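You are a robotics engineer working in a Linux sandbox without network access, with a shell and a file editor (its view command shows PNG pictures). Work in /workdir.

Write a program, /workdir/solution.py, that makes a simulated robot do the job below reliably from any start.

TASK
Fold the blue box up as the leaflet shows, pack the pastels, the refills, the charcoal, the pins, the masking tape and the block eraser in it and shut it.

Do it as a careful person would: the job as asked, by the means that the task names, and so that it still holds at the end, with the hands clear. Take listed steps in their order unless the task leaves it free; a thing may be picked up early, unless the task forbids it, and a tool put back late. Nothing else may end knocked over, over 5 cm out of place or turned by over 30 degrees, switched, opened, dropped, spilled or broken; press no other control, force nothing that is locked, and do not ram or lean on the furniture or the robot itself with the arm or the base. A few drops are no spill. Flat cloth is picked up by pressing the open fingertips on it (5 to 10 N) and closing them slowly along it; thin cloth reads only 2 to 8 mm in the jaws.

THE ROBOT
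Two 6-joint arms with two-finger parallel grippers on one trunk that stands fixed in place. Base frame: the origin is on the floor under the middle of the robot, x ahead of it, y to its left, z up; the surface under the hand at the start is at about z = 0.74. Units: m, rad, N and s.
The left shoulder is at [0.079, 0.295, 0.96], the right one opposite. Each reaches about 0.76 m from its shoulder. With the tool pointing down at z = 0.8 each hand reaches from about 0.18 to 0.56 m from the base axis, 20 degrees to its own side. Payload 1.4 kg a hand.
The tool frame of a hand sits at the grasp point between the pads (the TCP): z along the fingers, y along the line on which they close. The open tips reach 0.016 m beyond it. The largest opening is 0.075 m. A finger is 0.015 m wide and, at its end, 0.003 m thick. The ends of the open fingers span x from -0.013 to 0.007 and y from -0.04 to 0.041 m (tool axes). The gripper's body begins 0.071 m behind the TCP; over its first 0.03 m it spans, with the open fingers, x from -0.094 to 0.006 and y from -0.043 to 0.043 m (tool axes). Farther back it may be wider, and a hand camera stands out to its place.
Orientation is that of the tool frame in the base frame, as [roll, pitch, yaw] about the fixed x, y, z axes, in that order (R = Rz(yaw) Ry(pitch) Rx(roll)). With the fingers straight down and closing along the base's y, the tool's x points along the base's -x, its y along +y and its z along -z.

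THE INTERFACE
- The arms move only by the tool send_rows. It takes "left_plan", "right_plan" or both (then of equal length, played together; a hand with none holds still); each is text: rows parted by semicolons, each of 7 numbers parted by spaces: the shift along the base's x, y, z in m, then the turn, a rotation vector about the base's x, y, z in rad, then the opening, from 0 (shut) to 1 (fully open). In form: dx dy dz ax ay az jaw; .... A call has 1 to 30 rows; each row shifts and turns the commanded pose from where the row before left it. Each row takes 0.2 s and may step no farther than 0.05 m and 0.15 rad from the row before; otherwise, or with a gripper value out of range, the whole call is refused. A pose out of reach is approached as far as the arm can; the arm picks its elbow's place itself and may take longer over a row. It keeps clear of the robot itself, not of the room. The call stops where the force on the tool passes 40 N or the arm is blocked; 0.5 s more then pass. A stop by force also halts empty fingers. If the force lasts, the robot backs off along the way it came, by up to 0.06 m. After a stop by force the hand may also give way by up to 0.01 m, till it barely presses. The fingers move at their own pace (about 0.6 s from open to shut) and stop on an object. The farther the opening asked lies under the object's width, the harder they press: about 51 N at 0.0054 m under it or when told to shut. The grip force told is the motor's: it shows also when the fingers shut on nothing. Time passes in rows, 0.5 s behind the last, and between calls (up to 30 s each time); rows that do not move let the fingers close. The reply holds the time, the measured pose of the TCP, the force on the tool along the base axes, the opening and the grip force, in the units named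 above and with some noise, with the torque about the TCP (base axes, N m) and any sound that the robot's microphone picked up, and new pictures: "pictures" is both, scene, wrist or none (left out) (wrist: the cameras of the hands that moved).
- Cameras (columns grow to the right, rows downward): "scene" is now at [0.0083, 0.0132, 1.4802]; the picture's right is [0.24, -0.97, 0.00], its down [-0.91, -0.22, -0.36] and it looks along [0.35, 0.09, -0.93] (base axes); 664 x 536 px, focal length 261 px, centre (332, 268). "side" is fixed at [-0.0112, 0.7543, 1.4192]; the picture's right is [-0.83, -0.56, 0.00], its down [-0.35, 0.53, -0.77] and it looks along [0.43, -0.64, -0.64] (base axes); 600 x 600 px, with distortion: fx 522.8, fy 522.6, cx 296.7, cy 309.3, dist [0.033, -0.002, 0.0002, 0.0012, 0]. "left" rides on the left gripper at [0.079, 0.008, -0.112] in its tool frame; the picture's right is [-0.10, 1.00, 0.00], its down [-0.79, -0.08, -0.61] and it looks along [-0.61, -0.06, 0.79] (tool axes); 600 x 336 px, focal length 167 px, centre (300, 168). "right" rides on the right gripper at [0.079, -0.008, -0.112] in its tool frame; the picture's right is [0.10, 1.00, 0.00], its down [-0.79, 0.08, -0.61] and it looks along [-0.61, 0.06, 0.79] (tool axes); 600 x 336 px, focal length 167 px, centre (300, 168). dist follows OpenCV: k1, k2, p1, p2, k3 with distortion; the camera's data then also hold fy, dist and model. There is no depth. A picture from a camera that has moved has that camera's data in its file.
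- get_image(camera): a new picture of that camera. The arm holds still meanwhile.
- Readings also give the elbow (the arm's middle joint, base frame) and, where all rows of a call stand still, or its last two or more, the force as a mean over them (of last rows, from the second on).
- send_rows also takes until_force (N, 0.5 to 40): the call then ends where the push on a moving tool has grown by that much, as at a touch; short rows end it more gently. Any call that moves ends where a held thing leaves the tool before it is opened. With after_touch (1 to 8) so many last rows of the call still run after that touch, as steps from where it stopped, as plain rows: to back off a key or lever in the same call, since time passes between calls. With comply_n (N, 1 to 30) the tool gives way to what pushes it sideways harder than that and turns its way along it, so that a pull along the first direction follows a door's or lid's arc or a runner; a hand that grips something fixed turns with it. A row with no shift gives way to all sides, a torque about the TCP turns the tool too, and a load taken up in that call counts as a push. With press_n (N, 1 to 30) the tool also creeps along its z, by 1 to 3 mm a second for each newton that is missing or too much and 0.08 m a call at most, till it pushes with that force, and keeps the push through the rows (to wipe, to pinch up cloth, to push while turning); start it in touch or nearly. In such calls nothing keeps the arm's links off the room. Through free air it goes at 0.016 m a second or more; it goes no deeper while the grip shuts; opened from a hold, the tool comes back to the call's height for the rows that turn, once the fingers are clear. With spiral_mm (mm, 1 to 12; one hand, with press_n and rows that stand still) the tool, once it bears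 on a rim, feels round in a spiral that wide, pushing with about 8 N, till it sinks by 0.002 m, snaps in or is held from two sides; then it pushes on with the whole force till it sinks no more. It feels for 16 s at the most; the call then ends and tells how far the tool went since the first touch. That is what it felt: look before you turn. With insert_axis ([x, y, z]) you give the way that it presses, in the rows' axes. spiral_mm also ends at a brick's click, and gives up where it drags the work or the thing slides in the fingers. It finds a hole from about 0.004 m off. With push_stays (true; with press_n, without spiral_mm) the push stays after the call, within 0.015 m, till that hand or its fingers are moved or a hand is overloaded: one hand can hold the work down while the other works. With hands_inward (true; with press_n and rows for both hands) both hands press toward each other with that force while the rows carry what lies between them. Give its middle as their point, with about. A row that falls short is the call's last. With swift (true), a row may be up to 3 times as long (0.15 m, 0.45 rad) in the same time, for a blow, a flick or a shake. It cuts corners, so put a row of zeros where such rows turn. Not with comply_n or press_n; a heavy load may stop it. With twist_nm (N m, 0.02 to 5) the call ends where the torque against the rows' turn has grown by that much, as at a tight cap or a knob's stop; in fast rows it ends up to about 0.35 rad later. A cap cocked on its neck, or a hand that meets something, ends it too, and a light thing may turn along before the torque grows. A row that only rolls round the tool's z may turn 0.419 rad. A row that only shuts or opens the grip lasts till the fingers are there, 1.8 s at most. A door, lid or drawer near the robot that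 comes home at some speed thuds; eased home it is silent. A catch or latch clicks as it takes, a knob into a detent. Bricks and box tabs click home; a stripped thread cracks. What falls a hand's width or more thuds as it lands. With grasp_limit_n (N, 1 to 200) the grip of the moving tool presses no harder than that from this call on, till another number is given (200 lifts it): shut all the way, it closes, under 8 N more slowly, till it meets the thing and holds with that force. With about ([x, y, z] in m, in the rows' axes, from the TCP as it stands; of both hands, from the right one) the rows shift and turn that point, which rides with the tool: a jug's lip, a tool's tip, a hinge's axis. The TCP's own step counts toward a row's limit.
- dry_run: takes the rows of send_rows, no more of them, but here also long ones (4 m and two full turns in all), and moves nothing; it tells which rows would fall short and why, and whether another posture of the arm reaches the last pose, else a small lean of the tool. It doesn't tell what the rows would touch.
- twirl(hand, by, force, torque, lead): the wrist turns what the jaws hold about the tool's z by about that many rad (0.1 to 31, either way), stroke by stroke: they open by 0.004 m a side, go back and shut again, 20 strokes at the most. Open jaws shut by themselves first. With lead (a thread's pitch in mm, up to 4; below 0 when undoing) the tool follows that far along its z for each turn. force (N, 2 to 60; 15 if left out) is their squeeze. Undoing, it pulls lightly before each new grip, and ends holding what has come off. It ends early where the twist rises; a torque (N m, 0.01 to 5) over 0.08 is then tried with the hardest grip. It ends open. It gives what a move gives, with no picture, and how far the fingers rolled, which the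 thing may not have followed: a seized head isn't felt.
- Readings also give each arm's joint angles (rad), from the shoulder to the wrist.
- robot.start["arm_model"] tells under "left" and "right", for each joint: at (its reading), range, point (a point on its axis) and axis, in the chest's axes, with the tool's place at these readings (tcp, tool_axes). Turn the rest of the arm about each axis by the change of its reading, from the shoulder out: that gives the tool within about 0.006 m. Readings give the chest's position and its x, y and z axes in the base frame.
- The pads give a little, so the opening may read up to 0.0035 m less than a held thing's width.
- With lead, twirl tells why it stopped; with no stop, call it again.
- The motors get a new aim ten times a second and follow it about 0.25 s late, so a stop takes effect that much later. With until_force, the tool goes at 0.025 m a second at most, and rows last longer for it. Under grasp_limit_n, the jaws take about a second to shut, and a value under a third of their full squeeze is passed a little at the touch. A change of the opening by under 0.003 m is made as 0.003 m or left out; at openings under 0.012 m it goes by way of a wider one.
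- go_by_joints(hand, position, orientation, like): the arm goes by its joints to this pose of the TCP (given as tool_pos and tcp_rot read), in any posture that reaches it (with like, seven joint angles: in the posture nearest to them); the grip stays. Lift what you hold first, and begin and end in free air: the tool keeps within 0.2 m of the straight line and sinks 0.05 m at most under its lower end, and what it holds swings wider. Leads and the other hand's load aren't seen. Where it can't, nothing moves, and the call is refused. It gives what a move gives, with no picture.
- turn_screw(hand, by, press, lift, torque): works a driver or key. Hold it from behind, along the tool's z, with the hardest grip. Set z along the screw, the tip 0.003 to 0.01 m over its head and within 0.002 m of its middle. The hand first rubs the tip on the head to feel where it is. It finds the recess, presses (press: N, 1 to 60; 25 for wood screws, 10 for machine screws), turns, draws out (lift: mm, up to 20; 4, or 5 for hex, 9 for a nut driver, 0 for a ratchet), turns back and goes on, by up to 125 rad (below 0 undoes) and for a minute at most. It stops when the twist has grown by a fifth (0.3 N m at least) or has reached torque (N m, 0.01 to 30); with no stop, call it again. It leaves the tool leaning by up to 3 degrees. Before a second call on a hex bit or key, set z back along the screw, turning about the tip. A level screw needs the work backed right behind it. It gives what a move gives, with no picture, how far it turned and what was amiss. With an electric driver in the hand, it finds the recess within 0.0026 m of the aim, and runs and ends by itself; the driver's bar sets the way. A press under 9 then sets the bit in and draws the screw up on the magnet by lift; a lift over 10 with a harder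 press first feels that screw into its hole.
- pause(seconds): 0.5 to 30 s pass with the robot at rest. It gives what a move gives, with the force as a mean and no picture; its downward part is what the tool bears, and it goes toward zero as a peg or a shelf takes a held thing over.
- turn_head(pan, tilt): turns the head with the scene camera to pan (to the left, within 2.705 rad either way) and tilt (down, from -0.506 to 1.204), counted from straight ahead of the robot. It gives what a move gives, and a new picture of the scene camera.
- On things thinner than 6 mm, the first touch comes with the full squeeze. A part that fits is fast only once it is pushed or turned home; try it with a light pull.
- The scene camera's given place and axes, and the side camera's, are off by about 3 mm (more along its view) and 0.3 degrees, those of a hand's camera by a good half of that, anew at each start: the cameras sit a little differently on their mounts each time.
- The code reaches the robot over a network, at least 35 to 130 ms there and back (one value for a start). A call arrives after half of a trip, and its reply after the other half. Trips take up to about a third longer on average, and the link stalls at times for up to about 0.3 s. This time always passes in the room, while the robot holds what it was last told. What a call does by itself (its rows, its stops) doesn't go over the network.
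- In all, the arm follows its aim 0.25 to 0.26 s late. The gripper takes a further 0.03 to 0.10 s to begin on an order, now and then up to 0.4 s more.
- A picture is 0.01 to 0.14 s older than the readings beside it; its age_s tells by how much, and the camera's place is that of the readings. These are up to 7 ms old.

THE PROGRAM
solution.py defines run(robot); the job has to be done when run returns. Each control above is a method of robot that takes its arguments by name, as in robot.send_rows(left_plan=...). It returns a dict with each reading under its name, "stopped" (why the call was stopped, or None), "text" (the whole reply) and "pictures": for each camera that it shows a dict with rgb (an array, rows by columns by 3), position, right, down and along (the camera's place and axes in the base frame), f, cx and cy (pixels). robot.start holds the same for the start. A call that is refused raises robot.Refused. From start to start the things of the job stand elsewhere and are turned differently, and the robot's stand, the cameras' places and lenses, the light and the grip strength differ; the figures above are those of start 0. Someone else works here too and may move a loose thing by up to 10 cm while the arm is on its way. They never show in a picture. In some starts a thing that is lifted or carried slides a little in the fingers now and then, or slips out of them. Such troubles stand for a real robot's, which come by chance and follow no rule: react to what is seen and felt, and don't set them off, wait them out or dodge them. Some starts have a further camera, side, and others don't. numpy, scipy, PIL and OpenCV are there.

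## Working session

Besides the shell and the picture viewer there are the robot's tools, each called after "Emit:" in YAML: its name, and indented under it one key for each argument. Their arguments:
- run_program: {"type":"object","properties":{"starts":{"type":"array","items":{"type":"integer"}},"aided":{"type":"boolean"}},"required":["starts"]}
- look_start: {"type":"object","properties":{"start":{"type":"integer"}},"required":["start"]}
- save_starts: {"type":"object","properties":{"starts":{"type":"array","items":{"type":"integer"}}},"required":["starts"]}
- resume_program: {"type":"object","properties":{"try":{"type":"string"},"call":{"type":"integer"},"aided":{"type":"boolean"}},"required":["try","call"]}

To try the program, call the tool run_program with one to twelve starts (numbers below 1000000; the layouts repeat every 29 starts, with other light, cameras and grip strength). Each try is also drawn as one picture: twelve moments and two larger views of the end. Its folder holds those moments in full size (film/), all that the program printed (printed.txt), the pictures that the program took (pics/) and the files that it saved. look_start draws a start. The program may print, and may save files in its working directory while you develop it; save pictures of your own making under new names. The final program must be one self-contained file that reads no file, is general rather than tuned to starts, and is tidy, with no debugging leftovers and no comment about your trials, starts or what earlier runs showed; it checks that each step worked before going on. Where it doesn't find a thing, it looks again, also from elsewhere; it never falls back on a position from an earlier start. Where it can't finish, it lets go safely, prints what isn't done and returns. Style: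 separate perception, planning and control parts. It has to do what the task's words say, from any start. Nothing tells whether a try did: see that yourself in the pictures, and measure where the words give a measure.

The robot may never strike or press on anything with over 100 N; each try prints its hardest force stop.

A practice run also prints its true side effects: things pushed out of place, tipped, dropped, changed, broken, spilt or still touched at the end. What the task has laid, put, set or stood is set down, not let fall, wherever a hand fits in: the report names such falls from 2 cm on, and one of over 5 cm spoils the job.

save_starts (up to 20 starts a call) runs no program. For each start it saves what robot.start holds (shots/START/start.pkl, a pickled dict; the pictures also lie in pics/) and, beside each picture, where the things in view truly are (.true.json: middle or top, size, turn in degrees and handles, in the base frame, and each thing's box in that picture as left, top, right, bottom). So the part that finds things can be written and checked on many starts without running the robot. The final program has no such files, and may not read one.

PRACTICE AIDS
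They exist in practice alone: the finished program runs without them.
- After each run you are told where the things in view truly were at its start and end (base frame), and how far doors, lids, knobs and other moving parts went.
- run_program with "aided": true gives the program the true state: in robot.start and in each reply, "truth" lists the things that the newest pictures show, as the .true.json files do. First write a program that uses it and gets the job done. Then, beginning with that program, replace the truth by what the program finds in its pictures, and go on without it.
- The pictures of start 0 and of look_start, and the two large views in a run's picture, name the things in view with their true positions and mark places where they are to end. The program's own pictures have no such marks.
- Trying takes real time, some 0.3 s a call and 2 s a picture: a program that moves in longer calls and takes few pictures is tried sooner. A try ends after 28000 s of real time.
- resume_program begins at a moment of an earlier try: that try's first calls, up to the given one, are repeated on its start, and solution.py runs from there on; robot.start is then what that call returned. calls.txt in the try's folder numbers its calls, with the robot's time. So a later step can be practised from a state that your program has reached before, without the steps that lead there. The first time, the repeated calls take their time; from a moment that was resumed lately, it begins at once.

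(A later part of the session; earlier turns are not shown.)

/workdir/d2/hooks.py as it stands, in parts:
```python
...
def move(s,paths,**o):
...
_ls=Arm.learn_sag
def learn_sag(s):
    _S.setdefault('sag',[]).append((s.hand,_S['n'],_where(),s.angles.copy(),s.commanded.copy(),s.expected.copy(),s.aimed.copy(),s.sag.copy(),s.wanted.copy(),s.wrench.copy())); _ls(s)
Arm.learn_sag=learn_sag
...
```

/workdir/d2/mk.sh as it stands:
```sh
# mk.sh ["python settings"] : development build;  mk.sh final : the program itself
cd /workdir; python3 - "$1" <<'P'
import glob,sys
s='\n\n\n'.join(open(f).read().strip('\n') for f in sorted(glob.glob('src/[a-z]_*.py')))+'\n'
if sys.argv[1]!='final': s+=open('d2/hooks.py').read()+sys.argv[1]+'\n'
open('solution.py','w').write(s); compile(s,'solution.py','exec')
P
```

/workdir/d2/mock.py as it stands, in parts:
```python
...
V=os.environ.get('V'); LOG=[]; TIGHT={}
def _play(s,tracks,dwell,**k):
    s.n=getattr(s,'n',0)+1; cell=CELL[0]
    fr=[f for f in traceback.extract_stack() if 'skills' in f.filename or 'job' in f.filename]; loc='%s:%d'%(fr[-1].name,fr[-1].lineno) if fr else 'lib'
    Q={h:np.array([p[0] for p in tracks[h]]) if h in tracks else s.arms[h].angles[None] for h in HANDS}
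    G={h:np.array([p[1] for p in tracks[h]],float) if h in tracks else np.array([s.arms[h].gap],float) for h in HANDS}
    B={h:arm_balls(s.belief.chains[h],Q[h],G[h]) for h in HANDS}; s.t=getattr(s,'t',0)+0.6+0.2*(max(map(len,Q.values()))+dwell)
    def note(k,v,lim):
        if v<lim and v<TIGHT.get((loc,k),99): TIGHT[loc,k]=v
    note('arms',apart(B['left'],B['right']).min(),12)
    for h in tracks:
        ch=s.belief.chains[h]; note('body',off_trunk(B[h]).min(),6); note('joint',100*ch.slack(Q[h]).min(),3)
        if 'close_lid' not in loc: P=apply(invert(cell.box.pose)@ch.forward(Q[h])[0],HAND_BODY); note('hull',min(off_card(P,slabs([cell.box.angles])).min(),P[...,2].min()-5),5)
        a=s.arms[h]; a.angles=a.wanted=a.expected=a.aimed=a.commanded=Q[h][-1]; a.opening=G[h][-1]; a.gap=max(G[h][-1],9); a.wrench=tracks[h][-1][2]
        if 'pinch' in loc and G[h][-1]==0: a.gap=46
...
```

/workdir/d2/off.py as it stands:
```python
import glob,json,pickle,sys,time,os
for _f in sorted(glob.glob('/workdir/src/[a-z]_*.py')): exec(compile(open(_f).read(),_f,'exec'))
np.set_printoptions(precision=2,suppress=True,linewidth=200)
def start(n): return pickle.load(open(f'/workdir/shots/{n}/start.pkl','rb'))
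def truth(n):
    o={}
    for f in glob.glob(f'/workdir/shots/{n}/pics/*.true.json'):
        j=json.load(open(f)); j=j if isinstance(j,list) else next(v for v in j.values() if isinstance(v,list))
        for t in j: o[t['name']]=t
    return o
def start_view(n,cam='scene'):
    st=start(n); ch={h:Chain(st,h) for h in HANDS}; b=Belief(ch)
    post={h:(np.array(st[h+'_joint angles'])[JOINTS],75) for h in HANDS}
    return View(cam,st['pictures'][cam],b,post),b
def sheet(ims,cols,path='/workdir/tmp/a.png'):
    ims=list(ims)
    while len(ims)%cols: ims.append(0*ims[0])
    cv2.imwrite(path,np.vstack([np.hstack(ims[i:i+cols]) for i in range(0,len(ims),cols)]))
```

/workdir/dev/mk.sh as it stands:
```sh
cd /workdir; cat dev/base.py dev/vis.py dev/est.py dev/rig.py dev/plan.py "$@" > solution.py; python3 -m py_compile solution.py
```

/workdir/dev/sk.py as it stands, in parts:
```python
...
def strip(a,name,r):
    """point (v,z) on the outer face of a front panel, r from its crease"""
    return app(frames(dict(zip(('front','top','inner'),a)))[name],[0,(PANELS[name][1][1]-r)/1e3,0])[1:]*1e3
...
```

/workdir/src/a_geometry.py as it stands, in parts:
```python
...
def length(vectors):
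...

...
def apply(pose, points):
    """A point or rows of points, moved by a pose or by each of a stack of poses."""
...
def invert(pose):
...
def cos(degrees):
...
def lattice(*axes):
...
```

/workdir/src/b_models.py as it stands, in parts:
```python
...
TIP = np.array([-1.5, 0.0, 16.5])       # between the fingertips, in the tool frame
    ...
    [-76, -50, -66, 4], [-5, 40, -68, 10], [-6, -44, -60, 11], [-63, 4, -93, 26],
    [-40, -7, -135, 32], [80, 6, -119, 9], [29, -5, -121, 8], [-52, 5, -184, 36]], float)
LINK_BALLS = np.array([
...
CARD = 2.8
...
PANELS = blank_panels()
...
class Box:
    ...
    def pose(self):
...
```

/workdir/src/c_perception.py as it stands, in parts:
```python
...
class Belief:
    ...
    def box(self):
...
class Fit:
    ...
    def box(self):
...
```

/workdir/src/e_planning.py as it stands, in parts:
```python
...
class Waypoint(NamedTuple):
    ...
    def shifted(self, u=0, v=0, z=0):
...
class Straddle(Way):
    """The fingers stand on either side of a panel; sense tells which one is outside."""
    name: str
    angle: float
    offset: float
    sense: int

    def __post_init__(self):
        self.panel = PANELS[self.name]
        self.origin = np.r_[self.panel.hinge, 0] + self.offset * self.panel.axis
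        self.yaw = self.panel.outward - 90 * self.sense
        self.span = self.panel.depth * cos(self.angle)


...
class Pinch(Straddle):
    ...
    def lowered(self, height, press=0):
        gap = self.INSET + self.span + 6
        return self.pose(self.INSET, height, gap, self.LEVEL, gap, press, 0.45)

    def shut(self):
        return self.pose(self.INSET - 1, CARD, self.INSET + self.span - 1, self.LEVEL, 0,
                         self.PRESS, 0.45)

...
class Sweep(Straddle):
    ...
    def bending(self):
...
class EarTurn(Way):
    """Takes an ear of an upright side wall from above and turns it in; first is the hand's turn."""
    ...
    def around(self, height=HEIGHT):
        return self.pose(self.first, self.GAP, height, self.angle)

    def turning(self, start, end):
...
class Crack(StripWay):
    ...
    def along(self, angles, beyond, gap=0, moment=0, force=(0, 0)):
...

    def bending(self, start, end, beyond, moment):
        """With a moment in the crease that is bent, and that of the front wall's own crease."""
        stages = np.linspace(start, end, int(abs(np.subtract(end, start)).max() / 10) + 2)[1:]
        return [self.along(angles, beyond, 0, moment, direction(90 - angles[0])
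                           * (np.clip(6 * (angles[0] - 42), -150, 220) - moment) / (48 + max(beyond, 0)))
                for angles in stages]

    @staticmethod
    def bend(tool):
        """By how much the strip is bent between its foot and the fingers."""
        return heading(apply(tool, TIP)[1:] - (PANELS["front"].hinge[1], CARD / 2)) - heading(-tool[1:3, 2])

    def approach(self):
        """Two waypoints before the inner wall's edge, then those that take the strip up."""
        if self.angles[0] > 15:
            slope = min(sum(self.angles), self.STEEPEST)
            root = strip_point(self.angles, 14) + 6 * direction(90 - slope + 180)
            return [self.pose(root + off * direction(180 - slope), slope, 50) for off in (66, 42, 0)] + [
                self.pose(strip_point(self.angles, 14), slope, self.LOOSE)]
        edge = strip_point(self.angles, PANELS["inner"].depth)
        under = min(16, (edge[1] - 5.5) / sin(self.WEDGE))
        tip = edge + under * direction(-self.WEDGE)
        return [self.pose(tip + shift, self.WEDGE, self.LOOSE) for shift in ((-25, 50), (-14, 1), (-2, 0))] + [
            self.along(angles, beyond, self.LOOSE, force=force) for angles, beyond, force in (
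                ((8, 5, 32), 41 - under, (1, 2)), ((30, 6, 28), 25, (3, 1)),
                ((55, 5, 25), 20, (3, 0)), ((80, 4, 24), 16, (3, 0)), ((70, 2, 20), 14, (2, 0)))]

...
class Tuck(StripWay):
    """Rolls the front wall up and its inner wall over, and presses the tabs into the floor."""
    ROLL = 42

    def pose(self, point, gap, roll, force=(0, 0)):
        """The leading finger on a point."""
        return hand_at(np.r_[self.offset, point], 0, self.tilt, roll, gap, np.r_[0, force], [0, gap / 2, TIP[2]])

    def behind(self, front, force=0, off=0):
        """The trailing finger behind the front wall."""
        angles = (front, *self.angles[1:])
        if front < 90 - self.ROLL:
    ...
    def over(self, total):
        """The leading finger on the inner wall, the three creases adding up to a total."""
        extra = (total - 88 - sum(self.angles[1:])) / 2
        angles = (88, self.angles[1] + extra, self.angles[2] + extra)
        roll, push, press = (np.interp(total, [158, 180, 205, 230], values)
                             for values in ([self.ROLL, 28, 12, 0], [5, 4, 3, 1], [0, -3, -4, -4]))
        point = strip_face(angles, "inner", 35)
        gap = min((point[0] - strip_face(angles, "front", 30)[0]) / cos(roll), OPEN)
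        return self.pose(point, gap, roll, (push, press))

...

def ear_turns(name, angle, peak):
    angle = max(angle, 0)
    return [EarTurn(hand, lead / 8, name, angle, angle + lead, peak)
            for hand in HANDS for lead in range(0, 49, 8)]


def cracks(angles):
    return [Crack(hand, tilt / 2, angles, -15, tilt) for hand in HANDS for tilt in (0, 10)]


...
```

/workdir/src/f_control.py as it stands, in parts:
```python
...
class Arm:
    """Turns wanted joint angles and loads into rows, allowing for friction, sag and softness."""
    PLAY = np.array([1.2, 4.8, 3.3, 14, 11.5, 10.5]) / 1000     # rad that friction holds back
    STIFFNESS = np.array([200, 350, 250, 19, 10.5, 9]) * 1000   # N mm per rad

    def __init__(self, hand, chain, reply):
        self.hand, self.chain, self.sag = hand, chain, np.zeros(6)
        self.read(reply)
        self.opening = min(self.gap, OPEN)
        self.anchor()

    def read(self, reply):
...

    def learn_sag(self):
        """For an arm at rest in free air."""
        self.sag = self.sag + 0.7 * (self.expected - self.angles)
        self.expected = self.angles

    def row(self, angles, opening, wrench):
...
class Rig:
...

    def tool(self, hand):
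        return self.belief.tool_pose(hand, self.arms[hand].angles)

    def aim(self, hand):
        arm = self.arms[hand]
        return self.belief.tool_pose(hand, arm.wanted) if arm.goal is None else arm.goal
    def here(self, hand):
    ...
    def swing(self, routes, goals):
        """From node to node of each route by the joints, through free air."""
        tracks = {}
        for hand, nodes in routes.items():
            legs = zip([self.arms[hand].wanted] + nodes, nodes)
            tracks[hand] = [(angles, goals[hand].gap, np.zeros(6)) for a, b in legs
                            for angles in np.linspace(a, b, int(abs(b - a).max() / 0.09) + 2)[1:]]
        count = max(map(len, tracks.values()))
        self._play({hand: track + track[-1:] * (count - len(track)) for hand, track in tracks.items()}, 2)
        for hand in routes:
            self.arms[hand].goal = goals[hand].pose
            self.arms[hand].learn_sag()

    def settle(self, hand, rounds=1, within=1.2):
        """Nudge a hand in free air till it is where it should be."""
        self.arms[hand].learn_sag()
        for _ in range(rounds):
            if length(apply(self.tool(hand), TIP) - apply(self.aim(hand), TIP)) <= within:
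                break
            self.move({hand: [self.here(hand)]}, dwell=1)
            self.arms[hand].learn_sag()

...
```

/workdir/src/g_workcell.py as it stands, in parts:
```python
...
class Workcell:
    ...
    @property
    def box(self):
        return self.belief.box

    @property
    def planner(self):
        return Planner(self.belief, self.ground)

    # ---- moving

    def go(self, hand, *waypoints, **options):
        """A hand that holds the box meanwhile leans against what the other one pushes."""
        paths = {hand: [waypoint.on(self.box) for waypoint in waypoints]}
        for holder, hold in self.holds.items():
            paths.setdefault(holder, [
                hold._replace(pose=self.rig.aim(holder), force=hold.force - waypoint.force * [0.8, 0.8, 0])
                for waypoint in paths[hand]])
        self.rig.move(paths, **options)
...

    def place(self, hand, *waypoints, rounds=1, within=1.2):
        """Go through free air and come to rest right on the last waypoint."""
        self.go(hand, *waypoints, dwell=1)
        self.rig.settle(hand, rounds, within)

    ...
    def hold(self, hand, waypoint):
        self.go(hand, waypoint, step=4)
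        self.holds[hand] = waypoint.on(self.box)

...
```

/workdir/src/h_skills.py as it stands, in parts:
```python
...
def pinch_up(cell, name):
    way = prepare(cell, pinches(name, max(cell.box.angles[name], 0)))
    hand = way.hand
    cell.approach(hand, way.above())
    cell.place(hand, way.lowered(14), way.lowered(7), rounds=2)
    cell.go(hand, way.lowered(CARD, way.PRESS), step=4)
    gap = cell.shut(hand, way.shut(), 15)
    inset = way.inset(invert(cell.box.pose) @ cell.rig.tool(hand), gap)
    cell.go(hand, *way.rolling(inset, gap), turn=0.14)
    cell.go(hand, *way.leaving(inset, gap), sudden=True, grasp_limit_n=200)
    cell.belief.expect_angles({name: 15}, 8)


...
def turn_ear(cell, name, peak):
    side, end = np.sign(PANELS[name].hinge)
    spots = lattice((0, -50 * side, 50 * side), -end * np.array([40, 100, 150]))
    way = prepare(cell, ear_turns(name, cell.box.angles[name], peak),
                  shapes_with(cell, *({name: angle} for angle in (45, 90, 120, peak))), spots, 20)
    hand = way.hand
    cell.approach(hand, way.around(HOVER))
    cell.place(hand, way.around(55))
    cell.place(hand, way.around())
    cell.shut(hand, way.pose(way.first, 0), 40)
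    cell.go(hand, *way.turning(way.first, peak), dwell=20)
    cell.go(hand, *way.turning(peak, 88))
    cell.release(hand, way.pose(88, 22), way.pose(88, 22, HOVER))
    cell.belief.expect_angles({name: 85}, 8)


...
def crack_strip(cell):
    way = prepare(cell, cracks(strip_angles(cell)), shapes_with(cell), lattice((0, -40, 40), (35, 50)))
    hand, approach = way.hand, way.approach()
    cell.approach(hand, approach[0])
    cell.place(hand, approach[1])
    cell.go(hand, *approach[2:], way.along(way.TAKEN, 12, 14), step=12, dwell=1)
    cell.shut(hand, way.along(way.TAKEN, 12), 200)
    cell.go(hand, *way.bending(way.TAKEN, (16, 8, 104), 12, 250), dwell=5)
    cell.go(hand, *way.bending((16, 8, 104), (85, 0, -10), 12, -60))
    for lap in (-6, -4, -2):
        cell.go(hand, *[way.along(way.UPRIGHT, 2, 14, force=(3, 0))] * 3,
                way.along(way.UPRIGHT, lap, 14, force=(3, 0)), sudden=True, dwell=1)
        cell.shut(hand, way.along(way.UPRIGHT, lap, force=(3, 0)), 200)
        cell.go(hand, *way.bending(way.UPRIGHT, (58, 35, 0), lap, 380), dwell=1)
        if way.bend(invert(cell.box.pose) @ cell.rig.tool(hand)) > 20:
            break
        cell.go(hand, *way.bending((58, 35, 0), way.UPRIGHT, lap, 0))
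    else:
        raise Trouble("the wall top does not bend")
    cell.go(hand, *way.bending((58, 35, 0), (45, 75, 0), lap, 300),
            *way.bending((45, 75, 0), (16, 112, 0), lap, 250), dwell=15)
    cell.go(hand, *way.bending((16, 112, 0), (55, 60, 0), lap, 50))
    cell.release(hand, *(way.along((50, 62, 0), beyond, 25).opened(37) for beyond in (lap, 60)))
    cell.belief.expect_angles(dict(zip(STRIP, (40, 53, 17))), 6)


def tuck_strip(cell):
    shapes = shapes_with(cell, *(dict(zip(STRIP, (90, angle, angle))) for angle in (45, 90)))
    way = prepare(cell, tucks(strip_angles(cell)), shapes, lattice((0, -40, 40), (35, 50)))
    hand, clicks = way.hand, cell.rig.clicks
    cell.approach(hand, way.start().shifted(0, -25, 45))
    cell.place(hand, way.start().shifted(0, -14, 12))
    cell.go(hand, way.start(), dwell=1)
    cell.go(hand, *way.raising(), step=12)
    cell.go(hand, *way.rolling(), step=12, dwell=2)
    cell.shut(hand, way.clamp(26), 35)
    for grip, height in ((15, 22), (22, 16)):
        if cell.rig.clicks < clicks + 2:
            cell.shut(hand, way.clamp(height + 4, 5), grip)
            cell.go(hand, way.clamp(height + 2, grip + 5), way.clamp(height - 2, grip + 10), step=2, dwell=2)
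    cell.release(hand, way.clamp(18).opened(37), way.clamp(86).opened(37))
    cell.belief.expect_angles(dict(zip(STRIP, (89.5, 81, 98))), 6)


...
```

```bash
cd /workdir; cat > d2/ed.py <<'E'
def sub(f,a,b,n=1):
    p='/workdir/src/'+[x for x in __import__('os').listdir('/workdir/src') if x.startswith(f+'_')][0] if len(f)==1 else f
    s=open(p).read(); assert s.count(a)>=1,('missing',f,a[:60]); assert n!=1 or s.count(a)==1,('many',f,a[:60]); open(p,'w').write(s.replace(a,b))
def between(f,a,b,new):
    p='/workdir/src/'+[x for x in __import__('os').listdir('/workdir/src') if x.startswith(f+'_')][0] if len(f)==1 else f
    s=open(p).read(); i=s.index(a); j=s.index(b,i+1) if b else len(s); open(p,'w').write(s[:i]+new+s[j:])
E
python3 - <<'E'
exec(open('/workdir/d2/ed.py').read())
sub('f',"[1.2, 4.8, 3.3, 14, 11.5, 10.5]) / 1000     #","[1, 4, 1, 9, 8.5, 9]) / 1000                #")
sub('f','''    def learn_sag(self):
        """For an arm at rest in free air."""
        self.sag = self.sag + 0.7 * (self.expected - self.angles)
        self.expected = self.angles
''','''    def learn_sag(self, trust):
        """For an arm at rest in free air.  Part of each miss is chance."""
        self.sag = self.sag + trust * (self.expected - self.angles)
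        self.expected = self.angles
''')
sub('f',"""            self.arms[hand].goal = goals[hand].pose
            self.arms[hand].learn_sag()""","""            self.arms[hand].goal = goals[hand].pose
            self.arms[hand].learn_sag(0.6)""")
between('f',"    def settle(","    def _play",'''    def settle(self, hand):
        """Nudge a hand in free air if it is not where it should be."""
        for _ in range(2):
            self.arms[hand].learn_sag(0.5)
            if length(apply(self.tool(hand), TIP) - apply(self.aim(hand), TIP)) <= 2:
                break
            self.move({hand: [self.here(hand)]}, dwell=1)

''')
between('g',"    def place(","    def shut",'''    def place(self, hand, *waypoints):
        """Go through free air and come to rest right on the last waypoint."""
        self.go(hand, *waypoints, dwell=1)
        self.rig.settle(hand)

    def press(self, hand, waypoint):
        """Touch first, so that the fingertips have a footing when the load comes."""
        self.go(hand, *[waypoint.shifted(z=-1.5)] * 2, waypoint, step=4)

''')
sub('g',"""        self.go(hand, waypoint, step=4)
        self.holds""","""        self.press(hand, waypoint)
        self.holds""")
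sub('h',"cell.place(hand, way.lowered(14), way.lowered(7), rounds=2)\n    cell.go(hand, way.lowered(CARD, way.PRESS), step=4)","cell.place(hand, way.lowered(16), way.lowered(9))\n    cell.press(hand, way.lowered(CARD, way.PRESS))")
sub('e',"gap = self.INSET + self.span + 6\n","gap = self.INSET + self.span + 9\n")
sub('b',"[80, 6, -119, 9], [29, -5, -121, 8]","[80, 0, -119, 30], [29, -5, -121, 14]")
# ears
sub('e','''    angle: float
    first: float
    peak: float
    GAP, HEIGHT = 34, 16
''','''    angle: float
    wall: float
    first: float
    peak: float
    GAP, HEIGHT = 50, 16
''')
sub('e',"""        return self.pose(self.first, self.GAP, height, self.angle)
""","""        lean = 30 * cos(self.wall) * np.sign(PANELS[self.name].hinge[0])
        return self.pose(self.first, self.GAP, height, self.angle).shifted(u=lean)
""")
between('e',"def ear_turns(","def cracks(",'''def ear_turns(name, angles, peak):
    angle, wall = angles[name], angles[PANELS[name].parent]
    return [EarTurn(hand, lead / 8, name, angle, wall, max(angle, 0) + lead, peak)
            for hand in HANDS for lead in range(0, 49, 8)]


''')
sub('h',"ear_turns(name, cell.box.angles[name], peak)","ear_turns(name, cell.box.angles, peak)")
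sub('h',"    cell.place(hand, way.around(55))\n","")
# crack
sub('e','''    def approach(self):
        """Two waypoints''','''    @staticmethod
    def beyond(tool):
        """How far the fingertips are beyond the inner crease of the straight strip."""
        foot = (PANELS["front"].hinge[1], CARD / 2)
        return length(apply(tool, TIP)[1:] - foot) - PANELS["front"].depth - PANELS["top"].depth

    def regrip(self, beyond, gap):
        return self.along(self.UPRIGHT, beyond, gap, force=(3, 0))

    def approach(self):
        """Two waypoints''')
between('h',"    cell.go(hand, *way.bending((16, 8, 104), (85, 0, -10)","        cell.go(hand, *way.bending(way.UPRIGHT, (58, 35, 0)",'''    cell.go(hand, *way.bending((16, 8, 104), (85, 0, -4), 12, -60))
    for lap in (-8, -5.5, -3):
        cell.go(hand, *[way.regrip(2, 17)] * 3, way.regrip(lap, 17), sudden=True, dwell=1)
        short = way.beyond(cell.tool(hand)) - lap
        if abs(short) > 1:
            cell.go(hand, way.regrip(lap - short, 17), dwell=1)
        cell.shut(hand, way.regrip(lap, 0), 200)
''')
sub('h',"invert(cell.box.pose) @ cell.rig.tool(hand)","cell.tool(hand)",2)
sub('g',"    # ---- moving\n",'''    def tool(self, hand):
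        return invert(self.box.pose) @ self.rig.tool(hand)

    # ---- moving
''')
sub('h',"lattice((0, -40, 40), (35, 50)))\n    hand, approach","lattice((0, -40, 40), (35, 50, 62)))\n    hand, approach")
sub('h',"shapes, lattice((0, -40, 40), (35, 50)))\n    hand, clicks","shapes, lattice((0, -40, 40), (35, 50, 62)), 16)\n    hand, clicks")
# tuck
sub('e',"    ROLL = 42\n","    ROLL = 57\n")
sub('e',"np.interp(total, [158, 180, 205, 230], values)","np.interp(total, [135, 180, 205, 230], values)")
sub('d2/hooks.py',"def learn_sag(s):","def learn_sag(s,t):"); sub('d2/hooks.py',"; _ls(s)","; _ls(s,t)")
E
cat d2/mock.py | head -40; grep -n "RADII\[8\|\[:, 8:\]\|, 8:\]" src/*.py | cut -c1-150; grep -n "arm_balls\|RADII" src/c_perception.py
```

```text
# mock.py [first-last step] starts... : planning with ideal arms and no vision
exec(open('/workdir/d2/off.py').read())
import traceback
Arm.PLAY=np.zeros(6); Arm.STIFFNESS=Arm.STIFFNESS*1e9; Belief.ARM_MEAN=Belief.ARM_MEAN*0
V=os.environ.get('V'); LOG=[]; TIGHT={}
def _play(s,tracks,dwell,**k):
    s.n=getattr(s,'n',0)+1; cell=CELL[0]
    fr=[f for f in traceback.extract_stack() if 'skills' in f.filename or 'job' in f.filename]; loc='%s:%d'%(fr[-1].name,fr[-1].lineno) if fr else 'lib'
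    Q={h:np.array([p[0] for p in tracks[h]]) if h in tracks else s.arms[h].angles[None] for h in HANDS}
    G={h:np.array([p[1] for p in tracks[h]],float) if h in tracks else np.array([s.arms[h].gap],float) for h in HANDS}
    B={h:arm_balls(s.belief.chains[h],Q[h],G[h]) for h in HANDS}; s.t=getattr(s,'t',0)+0.6+0.2*(max(map(len,Q.values()))+dwell)
    def note(k,v,lim):
        if v<lim and v<TIGHT.get((loc,k),99): TIGHT[loc,k]=v
    note('arms',apart(B['left'],B['right']).min(),12)
    for h in tracks:
        ch=s.belief.chains[h]; note('body',off_trunk(B[h]).min(),6); note('joint',100*ch.slack(Q[h]).min(),3)
        if 'close_lid' not in loc: P=apply(invert(cell.box.pose)@ch.forward(Q[h])[0],HAND_BODY); note('hull',min(off_card(P,slabs([cell.box.angles])).min(),P[...,2].min()-5),5)
        a=s.arms[h]; a.angles=a.wanted=a.expected=a.aimed=a.commanded=Q[h][-1]; a.opening=G[h][-1]; a.gap=max(G[h][-1],9); a.wrench=tracks[h][-1][2]
        if 'pinch' in loc and G[h][-1]==0: a.gap=46
Rig._play=_play
Workcell.look=lambda s,*a,**k:None
def measure(s,ranges):
    L=s.planner.lookouts(ranges,s.hand_cameras); _,h,w=L[0]; s.park(OTHER[h]); s.travel({h:w})
    if V: print('   lookout',[(round(float(x[0]),1),x[1][0]) for x in L])
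    if 'inner' in ranges and len(ranges)==1: s.belief.expect_angles({'inner':21},1)
    for n in ranges:
        if n in SIDES or 'wing' in n:
            if s.box.angles[n]>50: s.belief.expect_angles({n:86},1)
Workcell.measure=measure
def mock_ground(n,box):
    v,b=start_view(n); g=survey_ground(v,box); m=np.ones(g.distance.shape,np.uint8); T=truth(n)
    for k,t in T.items():
        if k.endswith('pad'):
            P=lattice((-.5,.5),(-.5,.5))[[0,1,3,2]]*t['size'][:2]@about(Z,t['yaw'])[:2,:2].T*1e3+np.array(t['centre'][:2])*1e3
            cv2.fillPoly(m,[np.rint((P-(MAP_X[0],MAP_Y[0]))/4)[:,::-1].astype(np.int32)],0)
    for k,items in(('felt',('pastels','charcoal','masking tape')),('cork',('refills','pins','block eraser'))):
        if k+' pad' not in T:
            C=np.array([T[i]['centre'][:2] for i in items if i in T])*1e3; y=T[next(i for i in items if i in T)]['yaw']
            if len(C)==3:
                e=np.linalg.svd(C-C.mean(0))[2]; P=lattice((-130,130),(-58,58))[[0,1,3,2]]@e+C.mean(0)
src/c_perception.py:205:            for ball, radius in zip(balls[8:], RADII[8:] + 8):
src/e_planning.py:676:        links = off_card(apply(invert(place), balls[index, 8:]), slabs(shapes), RADII[8:])
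src/e_planning.py:713:            return np.min([off_card(points, found), off_card(apply(to_box, balls[:, 8:]), found, RADII[8:]),
204:            balls = apply(to_camera, arm_balls(belief.chains[hand], angles, gap))
205:            for ball, radius in zip(balls[8:], RADII[8:] + 8):
```

```bash
cd /workdir; export OMP_NUM_THREADS=1 OPENBLAS_NUM_THREADS=1; sed -n 40,80p d2/mock.py; cat d2/all.sh; time python3 d2/mock.py 0 1 2>&1 | cut -c1-700
```

```text
                e=np.linalg.svd(C-C.mean(0))[2]; P=lattice((-130,130),(-58,58))[[0,1,3,2]]@e+C.mean(0)
                cv2.fillPoly(m,[np.rint((P-(MAP_X[0],MAP_Y[0]))/4)[:,::-1].astype(np.int32)],0)
            else: print('no',k,'pad',n)
    g.distance=4*(cv2.distanceTransform(m,cv2.DIST_L2,5)-0.5); return g
_arr=Planner.arrange
def arrange(s,ways,*a,**k):
    t0=time.time(); p=_arr(s,ways,*a,**k); w=p.way
    d=type(ways[0]).__name__[:5]+' '+''.join(x[0] for x in getattr(ways[0],'name','').split())
    if p.grip: LOG.append('%s>%.0f,%.0f,%.0f'%(d,p.box.x,p.box.y,p.box.yaw))
    elif p.room<10: LOG.append('%s!%.0f'%(d,p.room))
    if V: print(d,'room %.0f score %.0f'%(p.room,p.score),w and {k:v for k,v in vars(w).items() if k in('hand','offset','sense','tilt','first')},p.hold and apply(p.hold.pose,TIP_CORNER).round(),'%.1fs'%(time.time()-t0))
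    return p
Planner.arrange=arrange
def attempt(cell,ranges,skill,*a): skill(cell,*a); cell.unhold(); cell.measure(ranges)
class Fake: pass
CELL=[0]; exec(os.environ.get('X',''))
for n in map(int,sys.argv[1:]):
    t0=time.time(); LOG.clear(); TIGHT.clear(); r=Fake(); r.start=start(n); c=CELL[0]=Workcell(r); t=truth(n)['blue box']
    c.belief.expect_place((t['centre'][0]*1e3,t['centre'][1]*1e3,t['yaw']),1); c.ground=mock_ground(n,c.box); b0=c.box
    for h in HANDS:
        v,b=start_view(n,h); c.hand_cameras[h]=(replace(v.told,pose=invert(b.chains[h].forward(c.rig.arms[h].angles)[0])@v.told.pose),v.free)
    try:
        c.rig.swing({h:[c.rig.readings_for(h,PARKED[h].pose)] for h in HANDS},PARKED)
        for st in STEPS:
            if not st[1](c,*st[2:]): LOG.append('FALSE '+st[0]); break
    except Trouble as e: LOG.append('TROUBLE %s %s'%(st[0],e))
    print(n,'(%.0f,%.0f,%.0f)'%(b0.x,b0.y,b0.yaw),'; '.join(LOG),'|',' '.join('%s %s %.0f'%(*k,v) for k,v in TIGHT.items()),'| %d calls %.0fs cpu %.0f'%(c.rig.n,c.rig.t,time.time()-t0),flush=True)
export OMP_NUM_THREADS=1 OPENBLAS_NUM_THREADS=1; cd /workdir
python3 d2/mock.py $(seq 0 2 28) > tmp/m0.txt 2>&1 & python3 d2/mock.py $(seq 1 2 28) > tmp/m1.txt 2>&1; wait; cat tmp/m0.txt tmp/m1.txt | sort -n
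0 (448,-8,14) Pinch n>395,30,24; EarTu ffe>375,-30,0; Pinch nw>405,-30,0 |  | 264 calls 756s cpu 26
1 (463,-62,42) Pinch n>375,-105,0; EarTu fbe>375,-90,8; Sweep nw>375,-75,0; Pinch f>375,-90,0 |  | 270 calls 771s cpu 35
real	1m1.531s
user	1m0.606s
sys	0m0.870s
```

```bash
cd /workdir; bash d2/mk.sh "AID=True; UNTIL=7; WATCH=('crack_strip','tuck_strip'); CAMS=('w','scene')" && echo ok
```

```text
ok
```

Emit:
run_program:
  starts: [0,1,2,4]
  aided: true

```text
start 0: the program ran to its end; ended at 813 s after 386 calls; force stops 0; side effects: none; picture: runs/071_start0/film.png
truly, at the start (base frame, m): blue box middle [0.448, -0.008, 0.741], turned 14.0 degrees; pastels middle [0.371, 0.411, 0.753], turned -77.0 degrees; blue box inside top [0.448, -0.006, 0.743], turned 14.0 degrees; refills middle [0.54, -0.273, 0.753], turned 94.0 degrees; charcoal middle [0.455, 0.424, 0.753], turned -87.0 degrees; pins middle [0.455, -0.273, 0.753], turned 84.0 degrees; masking tape middle [0.539, 0.437, 0.754], turned -78.0 degrees; block eraser middle [0.37, -0.273, 0.753], turned 93.0 degrees; blue box lid flap middle [0.381, 0.262, 0.741], turned to 0.0 degrees (shut 90.0, open 0.0); blue box left lid wing middle [0.295, 0.153, 0.741], turned to 0.0 degrees (shut 90.0, open 0.0); blue box lid middle [0.402, 0.177, 0.741], turned to 0.0 degrees (shut 90.0, open 0.0); blue box back wall middle [0.424, 0.087, 0.741], turned to -0.0 degrees (shut 90.0, open 0.0); blue box left back ear middle [0.308, 0.057, 0.741], turned to 0.0 degrees (shut 90.0, open 0.0); blue box right lid wing middle [0.508, 0.206, 0.741], turned to 0.0 degrees (shut 90.0, open 0.0); blue box right back ear middle [0.541, 0.115, 0.741], turned to 0.0 degrees (shut 90.0, open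 0.0); cork pad middle [0.455, -0.273, 0.742], turned 90.0 degrees
truly, at the end (base frame, m): blue box middle [0.38, -0.008, 0.741], turned 0.0 degrees; pastels middle [0.371, 0.411, 0.753], turned -77.0 degrees; blue box inside top [0.38, -0.007, 0.743], turned 0.0 degrees; refills middle [0.54, -0.273, 0.753], turned 94.0 degrees; charcoal middle [0.455, 0.424, 0.753], turned -87.0 degrees; pins middle [0.455, -0.273, 0.753], turned 84.0 degrees; masking tape middle [0.539, 0.437, 0.754], turned -78.0 degrees; block eraser middle [0.37, -0.273, 0.753], turned 93.0 degrees; felt pad middle [0.455, 0.424, 0.742], turned -81.0 degrees; blue box lid flap middle [0.379, 0.27, 0.742], turned to 0.1 degrees (shut 90.0, open 0.0); blue box left lid wing middle [0.27, 0.184, 0.742], turned to 0.2 degrees (shut 90.0, open 0.0); cork pad middle [0.455, -0.273, 0.742], turned 90.0 degrees; blue box lid middle [0.38, 0.182, 0.742], turned to -0.1 degrees (shut 90.0, open 0.0); blue box right lid wing middle [0.49, 0.185, 0.742], turned to 0.3 degrees (shut 90.0, open 0.0); blue box left front ear middle [0.313, -0.08, 0.766], turned to 89.6 degrees (shut 90.0, open 0.0); blue box wall top middle [0.381, -0.079, 0.79], turned to 73.1 degrees (shut 90.0, open 0.0)
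truly, parts that move: blue box lid flap turns from 90 (shut) to 0 (open) degrees: 0 at the start, 0 to 0.2 on the way, 0.1 at the end; blue box left lid wing turns from 90 (shut) to 0 (open) degrees: 0 at the start, 0 to 0.3 on the way, 0.2 at the end; blue box lid turns from 90 (shut) to 0 (open) degrees: 0 at the start, -0.1 to 0.9 on the way, -0.1 at the end; blue box back wall turns from 90 (shut) to 0 (open) degrees: -0 at the start, -1 to 0.3 on the way, 0 at the end; blue box left back ear turns from 90 (shut) to 0 (open) degrees: 0 at the start, -27.4 to 145.6 on the way, 83.9 at the end; blue box right lid wing turns from 90 (shut) to 0 (open) degrees: 0 at the start, 0 to 0.4 on the way, 0.3 at the end; blue box right back ear turns from 90 (shut) to 0 (open) degrees: 0 at the start, -22.3 to 138.7 on the way, 79.9 at the end; blue box left front ear turns from 90 (shut) to 0 (open) degrees: -0 at the start, -27 to 145.5 on the way, 89.6 at the end
| 0@12 pi:7 pi:7 pi:21 sw:83 sw:89 | 1@83 pi:1 pi:0 pi:0 pi:1 pi:1 pi:2 pi:18 sw:82 sw:85 | 2@192 pi:12 pi:21 | 3@218 tu:84 | 4@236 tu:81 | 5@255 tu:83 | 6@272 tu:80 | 7@293 cr:24/30,77/42,5/33 tu:90,58/73,95/106 | END@385 t=813 cpu=38

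start 1: the program ran to its end; ended at 663 s after 271 calls; force stops 0; side effects: none; picture: runs/071_start1/film.png
truly, at the start (base frame, m): blue box middle [0.463, -0.062, 0.741], turned 42.0 degrees; pastels middle [0.514, 0.29, 0.753], turned 92.0 degrees; blue box inside top [0.462, -0.06, 0.743], turned 42.0 degrees; refills middle [0.359, -0.353, 0.753], turned 174.0 degrees; charcoal middle [0.429, 0.293, 0.753], turned 82.0 degrees; pins middle [0.344, -0.437, 0.753], turned 164.0 degrees; masking tape middle [0.344, 0.295, 0.754], turned 91.0 degrees; block eraser middle [0.329, -0.52, 0.753], turned 173.0 degrees; blue box left front ear middle [0.44, -0.216, 0.741], turned to -0.0 degrees (shut 90.0, open 0.0); blue box left side middle [0.373, -0.141, 0.741], turned to 0.0 degrees (shut 90.0, open 0.0); blue box left back ear middle [0.309, -0.069, 0.741], turned to 0.0 degrees (shut 90.0, open 0.0); blue box front wall middle [0.528, -0.135, 0.741], turned to -0.0 degrees (shut 90.0, open 0.0); blue box wall top middle [0.546, -0.155, 0.741], turned to -0.0 degrees (shut 90.0, open 0.0); blue box inner wall middle [0.563, -0.175, 0.741], turned to -0.0 degrees (shut 90.0, open 0.0); cork pad middle [0.344, -0.437, 0.742], turned 170.0 degrees; felt pad middle [0.429, 0.293, 0.742], turned 88.0 degrees
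truly, at the end (base frame, m): blue box middle [0.363, -0.084, 0.742], turned 0.0 degrees; pastels middle [0.514, 0.29, 0.753], turned 92.0 degrees; blue box inside top [0.363, -0.083, 0.743], turned 0.0 degrees; refills middle [0.359, -0.353, 0.753], turned 174.0 degrees; charcoal middle [0.429, 0.293, 0.753], turned 82.0 degrees; pins middle [0.344, -0.437, 0.753], turned 164.0 degrees; masking tape middle [0.344, 0.295, 0.754], turned 91.0 degrees; block eraser middle [0.329, -0.52, 0.753], turned 173.0 degrees; cork pad middle [0.344, -0.437, 0.742], turned 170.0 degrees; blue box inner wall middle [0.362, -0.233, 0.751], turned to 24.1 degrees (shut 90.0, open 0.0); felt pad middle [0.429, 0.293, 0.742], turned 88.0 degrees; blue box wall top middle [0.362, -0.209, 0.742], turned to 0.3 degrees (shut 90.0, open 0.0); blue box left front ear middle [0.294, -0.158, 0.766], turned to 83.7 degrees (shut 90.0, open 0.0); blue box lid flap middle [0.364, 0.194, 0.742], turned to 0.1 degrees (shut 90.0, open 0.0); blue box front wall middle [0.362, -0.182, 0.742], turned to 0.2 degrees (shut 90.0, open 0.0); blue box right front ear middle [0.432, -0.161, 0.767], turned to 79.2 degrees (shut 90.0, open 0.0)
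truly, parts that move: blue box left front ear turns from 90 (shut) to 0 (open) degrees: -0 at the start, -26.4 to 145.5 on the way, 83.7 at the end; blue box left side turns from 90 (shut) to 0 (open) degrees: 0 at the start, 0 to 147.5 on the way, 87.5 at the end; blue box left back ear turns from 90 (shut) to 0 (open) degrees: 0 at the start, -26.8 to 145 on the way, 83.5 at the end; blue box front wall turns from 90 (shut) to 0 (open) degrees: -0 at the start, -0.3 to 0.4 on the way, 0.2 at the end; blue box wall top turns from 90 (shut) to 0 (open) degrees: -0 at the start, -0.6 to 12.1 on the way, 0.3 at the end; blue box inner wall turns from 90 (shut) to 0 (open) degrees: -0 at the start, -0.1 to 54.7 on the way, 24.1 at the end; blue box lid flap turns from 90 (shut) to 0 (open) degrees: 0 at the start, 0 to 0.1 on the way, 0.1 at the end; blue box right lid wing turns from 90 (shut) to 0 (open) degrees: 0 at the start, 0 to 0.3 on the way, 0.3 at the end
| 0@12 [Lost the box is not where it was] pi:0 pi:12 sw:83 sw:87 | 1@77 pi:5 pi:6 pi:23 sw:82 sw:88 | 2@154 pi:12 pi:22 | 3@172 tu:85 | 4@192 tu:80 | 5@209 tu:83 | 6@227 [Lost the box is not where it was] tu:-7 [Trouble out of the left hand's reach] tu:-7 [Trouble out of the left hand's reach] tu:-6 FAILED t=663 cpu=29

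start 2: the program ran to its end; ended at 1068 s after 565 calls; force stops 1, the hardest at 45 N; side effects: none; picture: runs/071_start2/film.png
truly, at the start (base frame, m): blue box middle [0.443, -0.15, 0.741], turned 36.0 degrees; pastels middle [0.52, 0.209, 0.753], turned 96.0 degrees; blue box inside top [0.442, -0.148, 0.743], turned 36.0 degrees; refills middle [0.479, -0.407, 0.753], turned -174.0 degrees; charcoal middle [0.435, 0.207, 0.753], turned 86.0 degrees; pins middle [0.481, -0.492, 0.753], turned 176.0 degrees; masking tape middle [0.35, 0.204, 0.754], turned 95.0 degrees; block eraser middle [0.484, -0.577, 0.753], turned -175.0 degrees; blue box lid flap middle [0.278, 0.075, 0.741], turned to 0.0 degrees (shut 90.0, open 0.0); blue box lid middle [0.33, 0.004, 0.741], turned to -0.0 degrees (shut 90.0, open 0.0); blue box left lid wing middle [0.24, -0.058, 0.741], turned to 0.0 degrees (shut 90.0, open 0.0); blue box right lid wing middle [0.417, 0.071, 0.741], turned to 0.0 degrees (shut 90.0, open 0.0); blue box back wall middle [0.385, -0.071, 0.741], turned to -0.0 degrees (shut 90.0, open 0.0); blue box left side middle [0.346, -0.22, 0.741], turned to 0.0 degrees (shut 90.0, open 0.0); blue box left back ear middle [0.288, -0.142, 0.741], turned to 0.0 degrees (shut 90.0, open 0.0); blue box left front ear middle [0.405, -0.301, 0.741], turned to -0.0 degrees (shut 90.0, open 0.0)
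truly, at the end (base frame, m): blue box middle [0.373, -0.169, 0.741], turned 1.0 degrees; pastels middle [0.52, 0.209, 0.753], turned 96.0 degrees; blue box inside top [0.373, -0.167, 0.743], turned 1.0 degrees; refills middle [0.479, -0.407, 0.753], turned -174.0 degrees; charcoal middle [0.435, 0.207, 0.753], turned 86.0 degrees; pins middle [0.481, -0.492, 0.753], turned 176.0 degrees; masking tape middle [0.35, 0.204, 0.754], turned 95.0 degrees; block eraser middle [0.484, -0.577, 0.753], turned -175.0 degrees; blue box wall top middle [0.375, -0.272, 0.782], turned to 34.2 degrees (shut 90.0, open 0.0); blue box inner wall middle [0.374, -0.251, 0.794], turned to 72.9 degrees (shut 90.0, open 0.0); blue box left front ear middle [0.306, -0.243, 0.766], turned to 85.5 degrees (shut 90.0, open 0.0); blue box front wall middle [0.375, -0.258, 0.76], turned to 51.9 degrees (shut 90.0, open 0.0); cork pad middle [0.481, -0.492, 0.742], turned -178.0 degrees; blue box left side middle [0.275, -0.171, 0.765], turned to 87.7 degrees (shut 90.0, open 0.0); blue box right front ear middle [0.444, -0.242, 0.768], turned to 83.0 degrees (shut 90.0, open 0.0); felt pad middle [0.435, 0.207, 0.742], turned 92.0 degrees
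truly, parts that move: blue box lid flap turns from 90 (shut) to 0 (open) degrees: 0 at the start, 0 to 0.1 on the way, 0.1 at the end; blue box lid turns from 90 (shut) to 0 (open) degrees: -0 at the start, -1.5 to 1.2 on the way, -1.3 at the end; blue box left lid wing turns from 90 (shut) to 0 (open) degrees: 0 at the start, 0 to 0.4 on the way, 0.4 at the end; blue box right lid wing turns from 90 (shut) to 0 (open) degrees: 0 at the start, 0 to 0.2 on the way, 0.2 at the end; blue box back wall turns from 90 (shut) to 0 (open) degrees: -0 at the start, -1.5 to 29.3 on the way, 6 at the end; blue box left side turns from 90 (shut) to 0 (open) degrees: 0 at the start, 0 to 148 on the way, 87.7 at the end; blue box left back ear turns from 90 (shut) to 0 (open) degrees: 0 at the start, -27.8 to 145.5 on the way, 83 at the end; blue box left front ear turns from 90 (shut) to 0 (open) degrees: -0 at the start, -27.5 to 145.3 on the way, 85.5 at the end
| 0@12 pi:12 sw:82 sw:89 | 1@59 pi:3 pi:4 pi:17 sw:82 sw:84 | 2@136 pi:15 pi:24 | 3@155 tu:84 | 4@175 tu:80 | 5@194 tu:84 | 6@221 tu:80 | 7@239 cr:11/18,39/1,38/69 tu:41,2,64/70 tu:51,9/31,97/73 [Trouble the arms have no room for it] cr:36/52,77/31,46/73 tu:56/52,15/34,89/73 tu:59/52,15/34,91/73 [Trouble the arms have no room for it] cr:49/52,64/34,48/73 tu:57/52,22/34,82/73 [Trouble stopped in row 5 (right hand): the force on the tool passed ] tu:26/52,81/34,44/73 FAILED t=1068 cpu=80

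start 4: the program ran to its end; ended at 1275 s after 665 calls; force stops 0; side effects: none; picture: runs/071_start4/film.png
truly, at the start (base frame, m): blue box middle [0.455, -0.202, 0.741], turned -13.0 degrees; pastels middle [0.333, 0.23, 0.753], turned -92.0 degrees; blue box inside top [0.455, -0.2, 0.743], turned -13.0 degrees; refills middle [0.463, -0.474, 0.753], turned -85.0 degrees; charcoal middle [0.417, 0.222, 0.753], turned -102.0 degrees; pins middle [0.548, -0.472, 0.753], turned -95.0 degrees; masking tape middle [0.502, 0.214, 0.754], turned -93.0 degrees; block eraser middle [0.633, -0.47, 0.753], turned -86.0 degrees; blue box left lid wing middle [0.392, 0.011, 0.741], turned to 0.0 degrees (shut 90.0, open 0.0); blue box left back ear middle [0.36, -0.08, 0.741], turned to 0.0 degrees (shut 90.0, open 0.0); blue box left side middle [0.338, -0.175, 0.741], turned to 0.0 degrees (shut 90.0, open 0.0); blue box lid middle [0.498, -0.017, 0.741], turned to 0.0 degrees (shut 90.0, open 0.0); blue box back wall middle [0.477, -0.107, 0.741], turned to -0.0 degrees (shut 90.0, open 0.0); felt pad middle [0.417, 0.222, 0.742], turned -96.0 degrees; blue box lid flap middle [0.518, 0.069, 0.741], turned to 0.0 degrees (shut 90.0, open 0.0); blue box left front ear middle [0.315, -0.272, 0.741], turned to -0.0 degrees (shut 90.0, open 0.0)
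truly, at the end (base frame, m): blue box middle [0.355, -0.15, 0.741], turned 15.0 degrees; pastels middle [0.332, 0.232, 0.753], turned -90.0 degrees; blue box inside top [0.354, -0.148, 0.743], turned 15.0 degrees; refills middle [0.463, -0.474, 0.753], turned -85.0 degrees; charcoal middle [0.417, 0.226, 0.753], turned -100.0 degrees; pins middle [0.548, -0.472, 0.753], turned -95.0 degrees; masking tape middle [0.502, 0.219, 0.754], turned -91.0 degrees; block eraser middle [0.633, -0.47, 0.753], turned -86.0 degrees; blue box left front ear middle [0.307, -0.239, 0.767], turned to 84.1 degrees (shut 90.0, open 0.0); blue box wall top middle [0.382, -0.249, 0.782], turned to 34.2 degrees (shut 90.0, open 0.0); blue box inner wall middle [0.376, -0.229, 0.794], turned to 72.3 degrees (shut 90.0, open 0.0); blue box front wall middle [0.378, -0.235, 0.76], turned to 52.2 degrees (shut 90.0, open 0.0); blue box left side middle [0.26, -0.175, 0.765], turned to 85.7 degrees (shut 90.0, open 0.0); felt pad middle [0.417, 0.226, 0.742], turned -94.0 degrees; blue box right front ear middle [0.442, -0.203, 0.768], turned to 82.8 degrees (shut 90.0, open 0.0); cork pad middle [0.548, -0.472, 0.742], turned -89.0 degrees
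truly, parts that move: blue box left lid wing turns from 90 (shut) to 0 (open) degrees: 0 at the start, 0 to 0.3 on the way, 0.3 at the end; blue box left back ear turns from 90 (shut) to 0 (open) degrees: 0 at the start, -17.8 to 145.8 on the way, 83.7 at the end; blue box left side turns from 90 (shut) to 0 (open) degrees: 0 at the start, 0 to 144.2 on the way, 85.7 at the end; blue box lid turns from 90 (shut) to 0 (open) degrees: 0 at the start, -0.2 to 0.7 on the way, -0.1 at the end; blue box back wall turns from 90 (shut) to 0 (open) degrees: -0 at the start, -0.7 to 0.6 on the way, 0 at the end; blue box lid flap turns from 90 (shut) to 0 (open) degrees: 0 at the start, 0 to 0.3 on the way, 0.3 at the end; blue box left front ear turns from 90 (shut) to 0 (open) degrees: -0 at the start, -17.5 to 145.2 on the way, 84.1 at the end; blue box inner wall turns from 90 (shut) to 0 (open) degrees: 0 at the start, 0 to 126.3 on the way, 72.3 at the end
| 0@12 pi:-0 pi:-0 pi:-1 pi:0 pi:-0 pi:6 pi:18 sw:81 sw:85 | 1@126 [Trouble the wall is not between the fingers] pi:1 pi:15 sw:78 sw:85 | 2@187 pi:0 pi:1 pi:1 pi:2 pi:2 pi:14 pi:24 | 3@255 tu:84 | 4@274 tu:81 | 5@292 tu:84 | 6@310 tu:78 | 7@330 cr:16/19,72/1,-1/71 tu:55/52,17/31,84/72 tu:52,52/34,54/72 [Trouble the arms have no room for it] cr:55/51,73/34,29/72 tu:57/52,2/34,101/72 tu:54,23/34,83/72 [Trouble the arms have no room for it] cr:47/52,79/34,35/72 tu:52,45/34,62/72 tu:59/52,4/34,113/72 FAILED t=1275 cpu=91
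```

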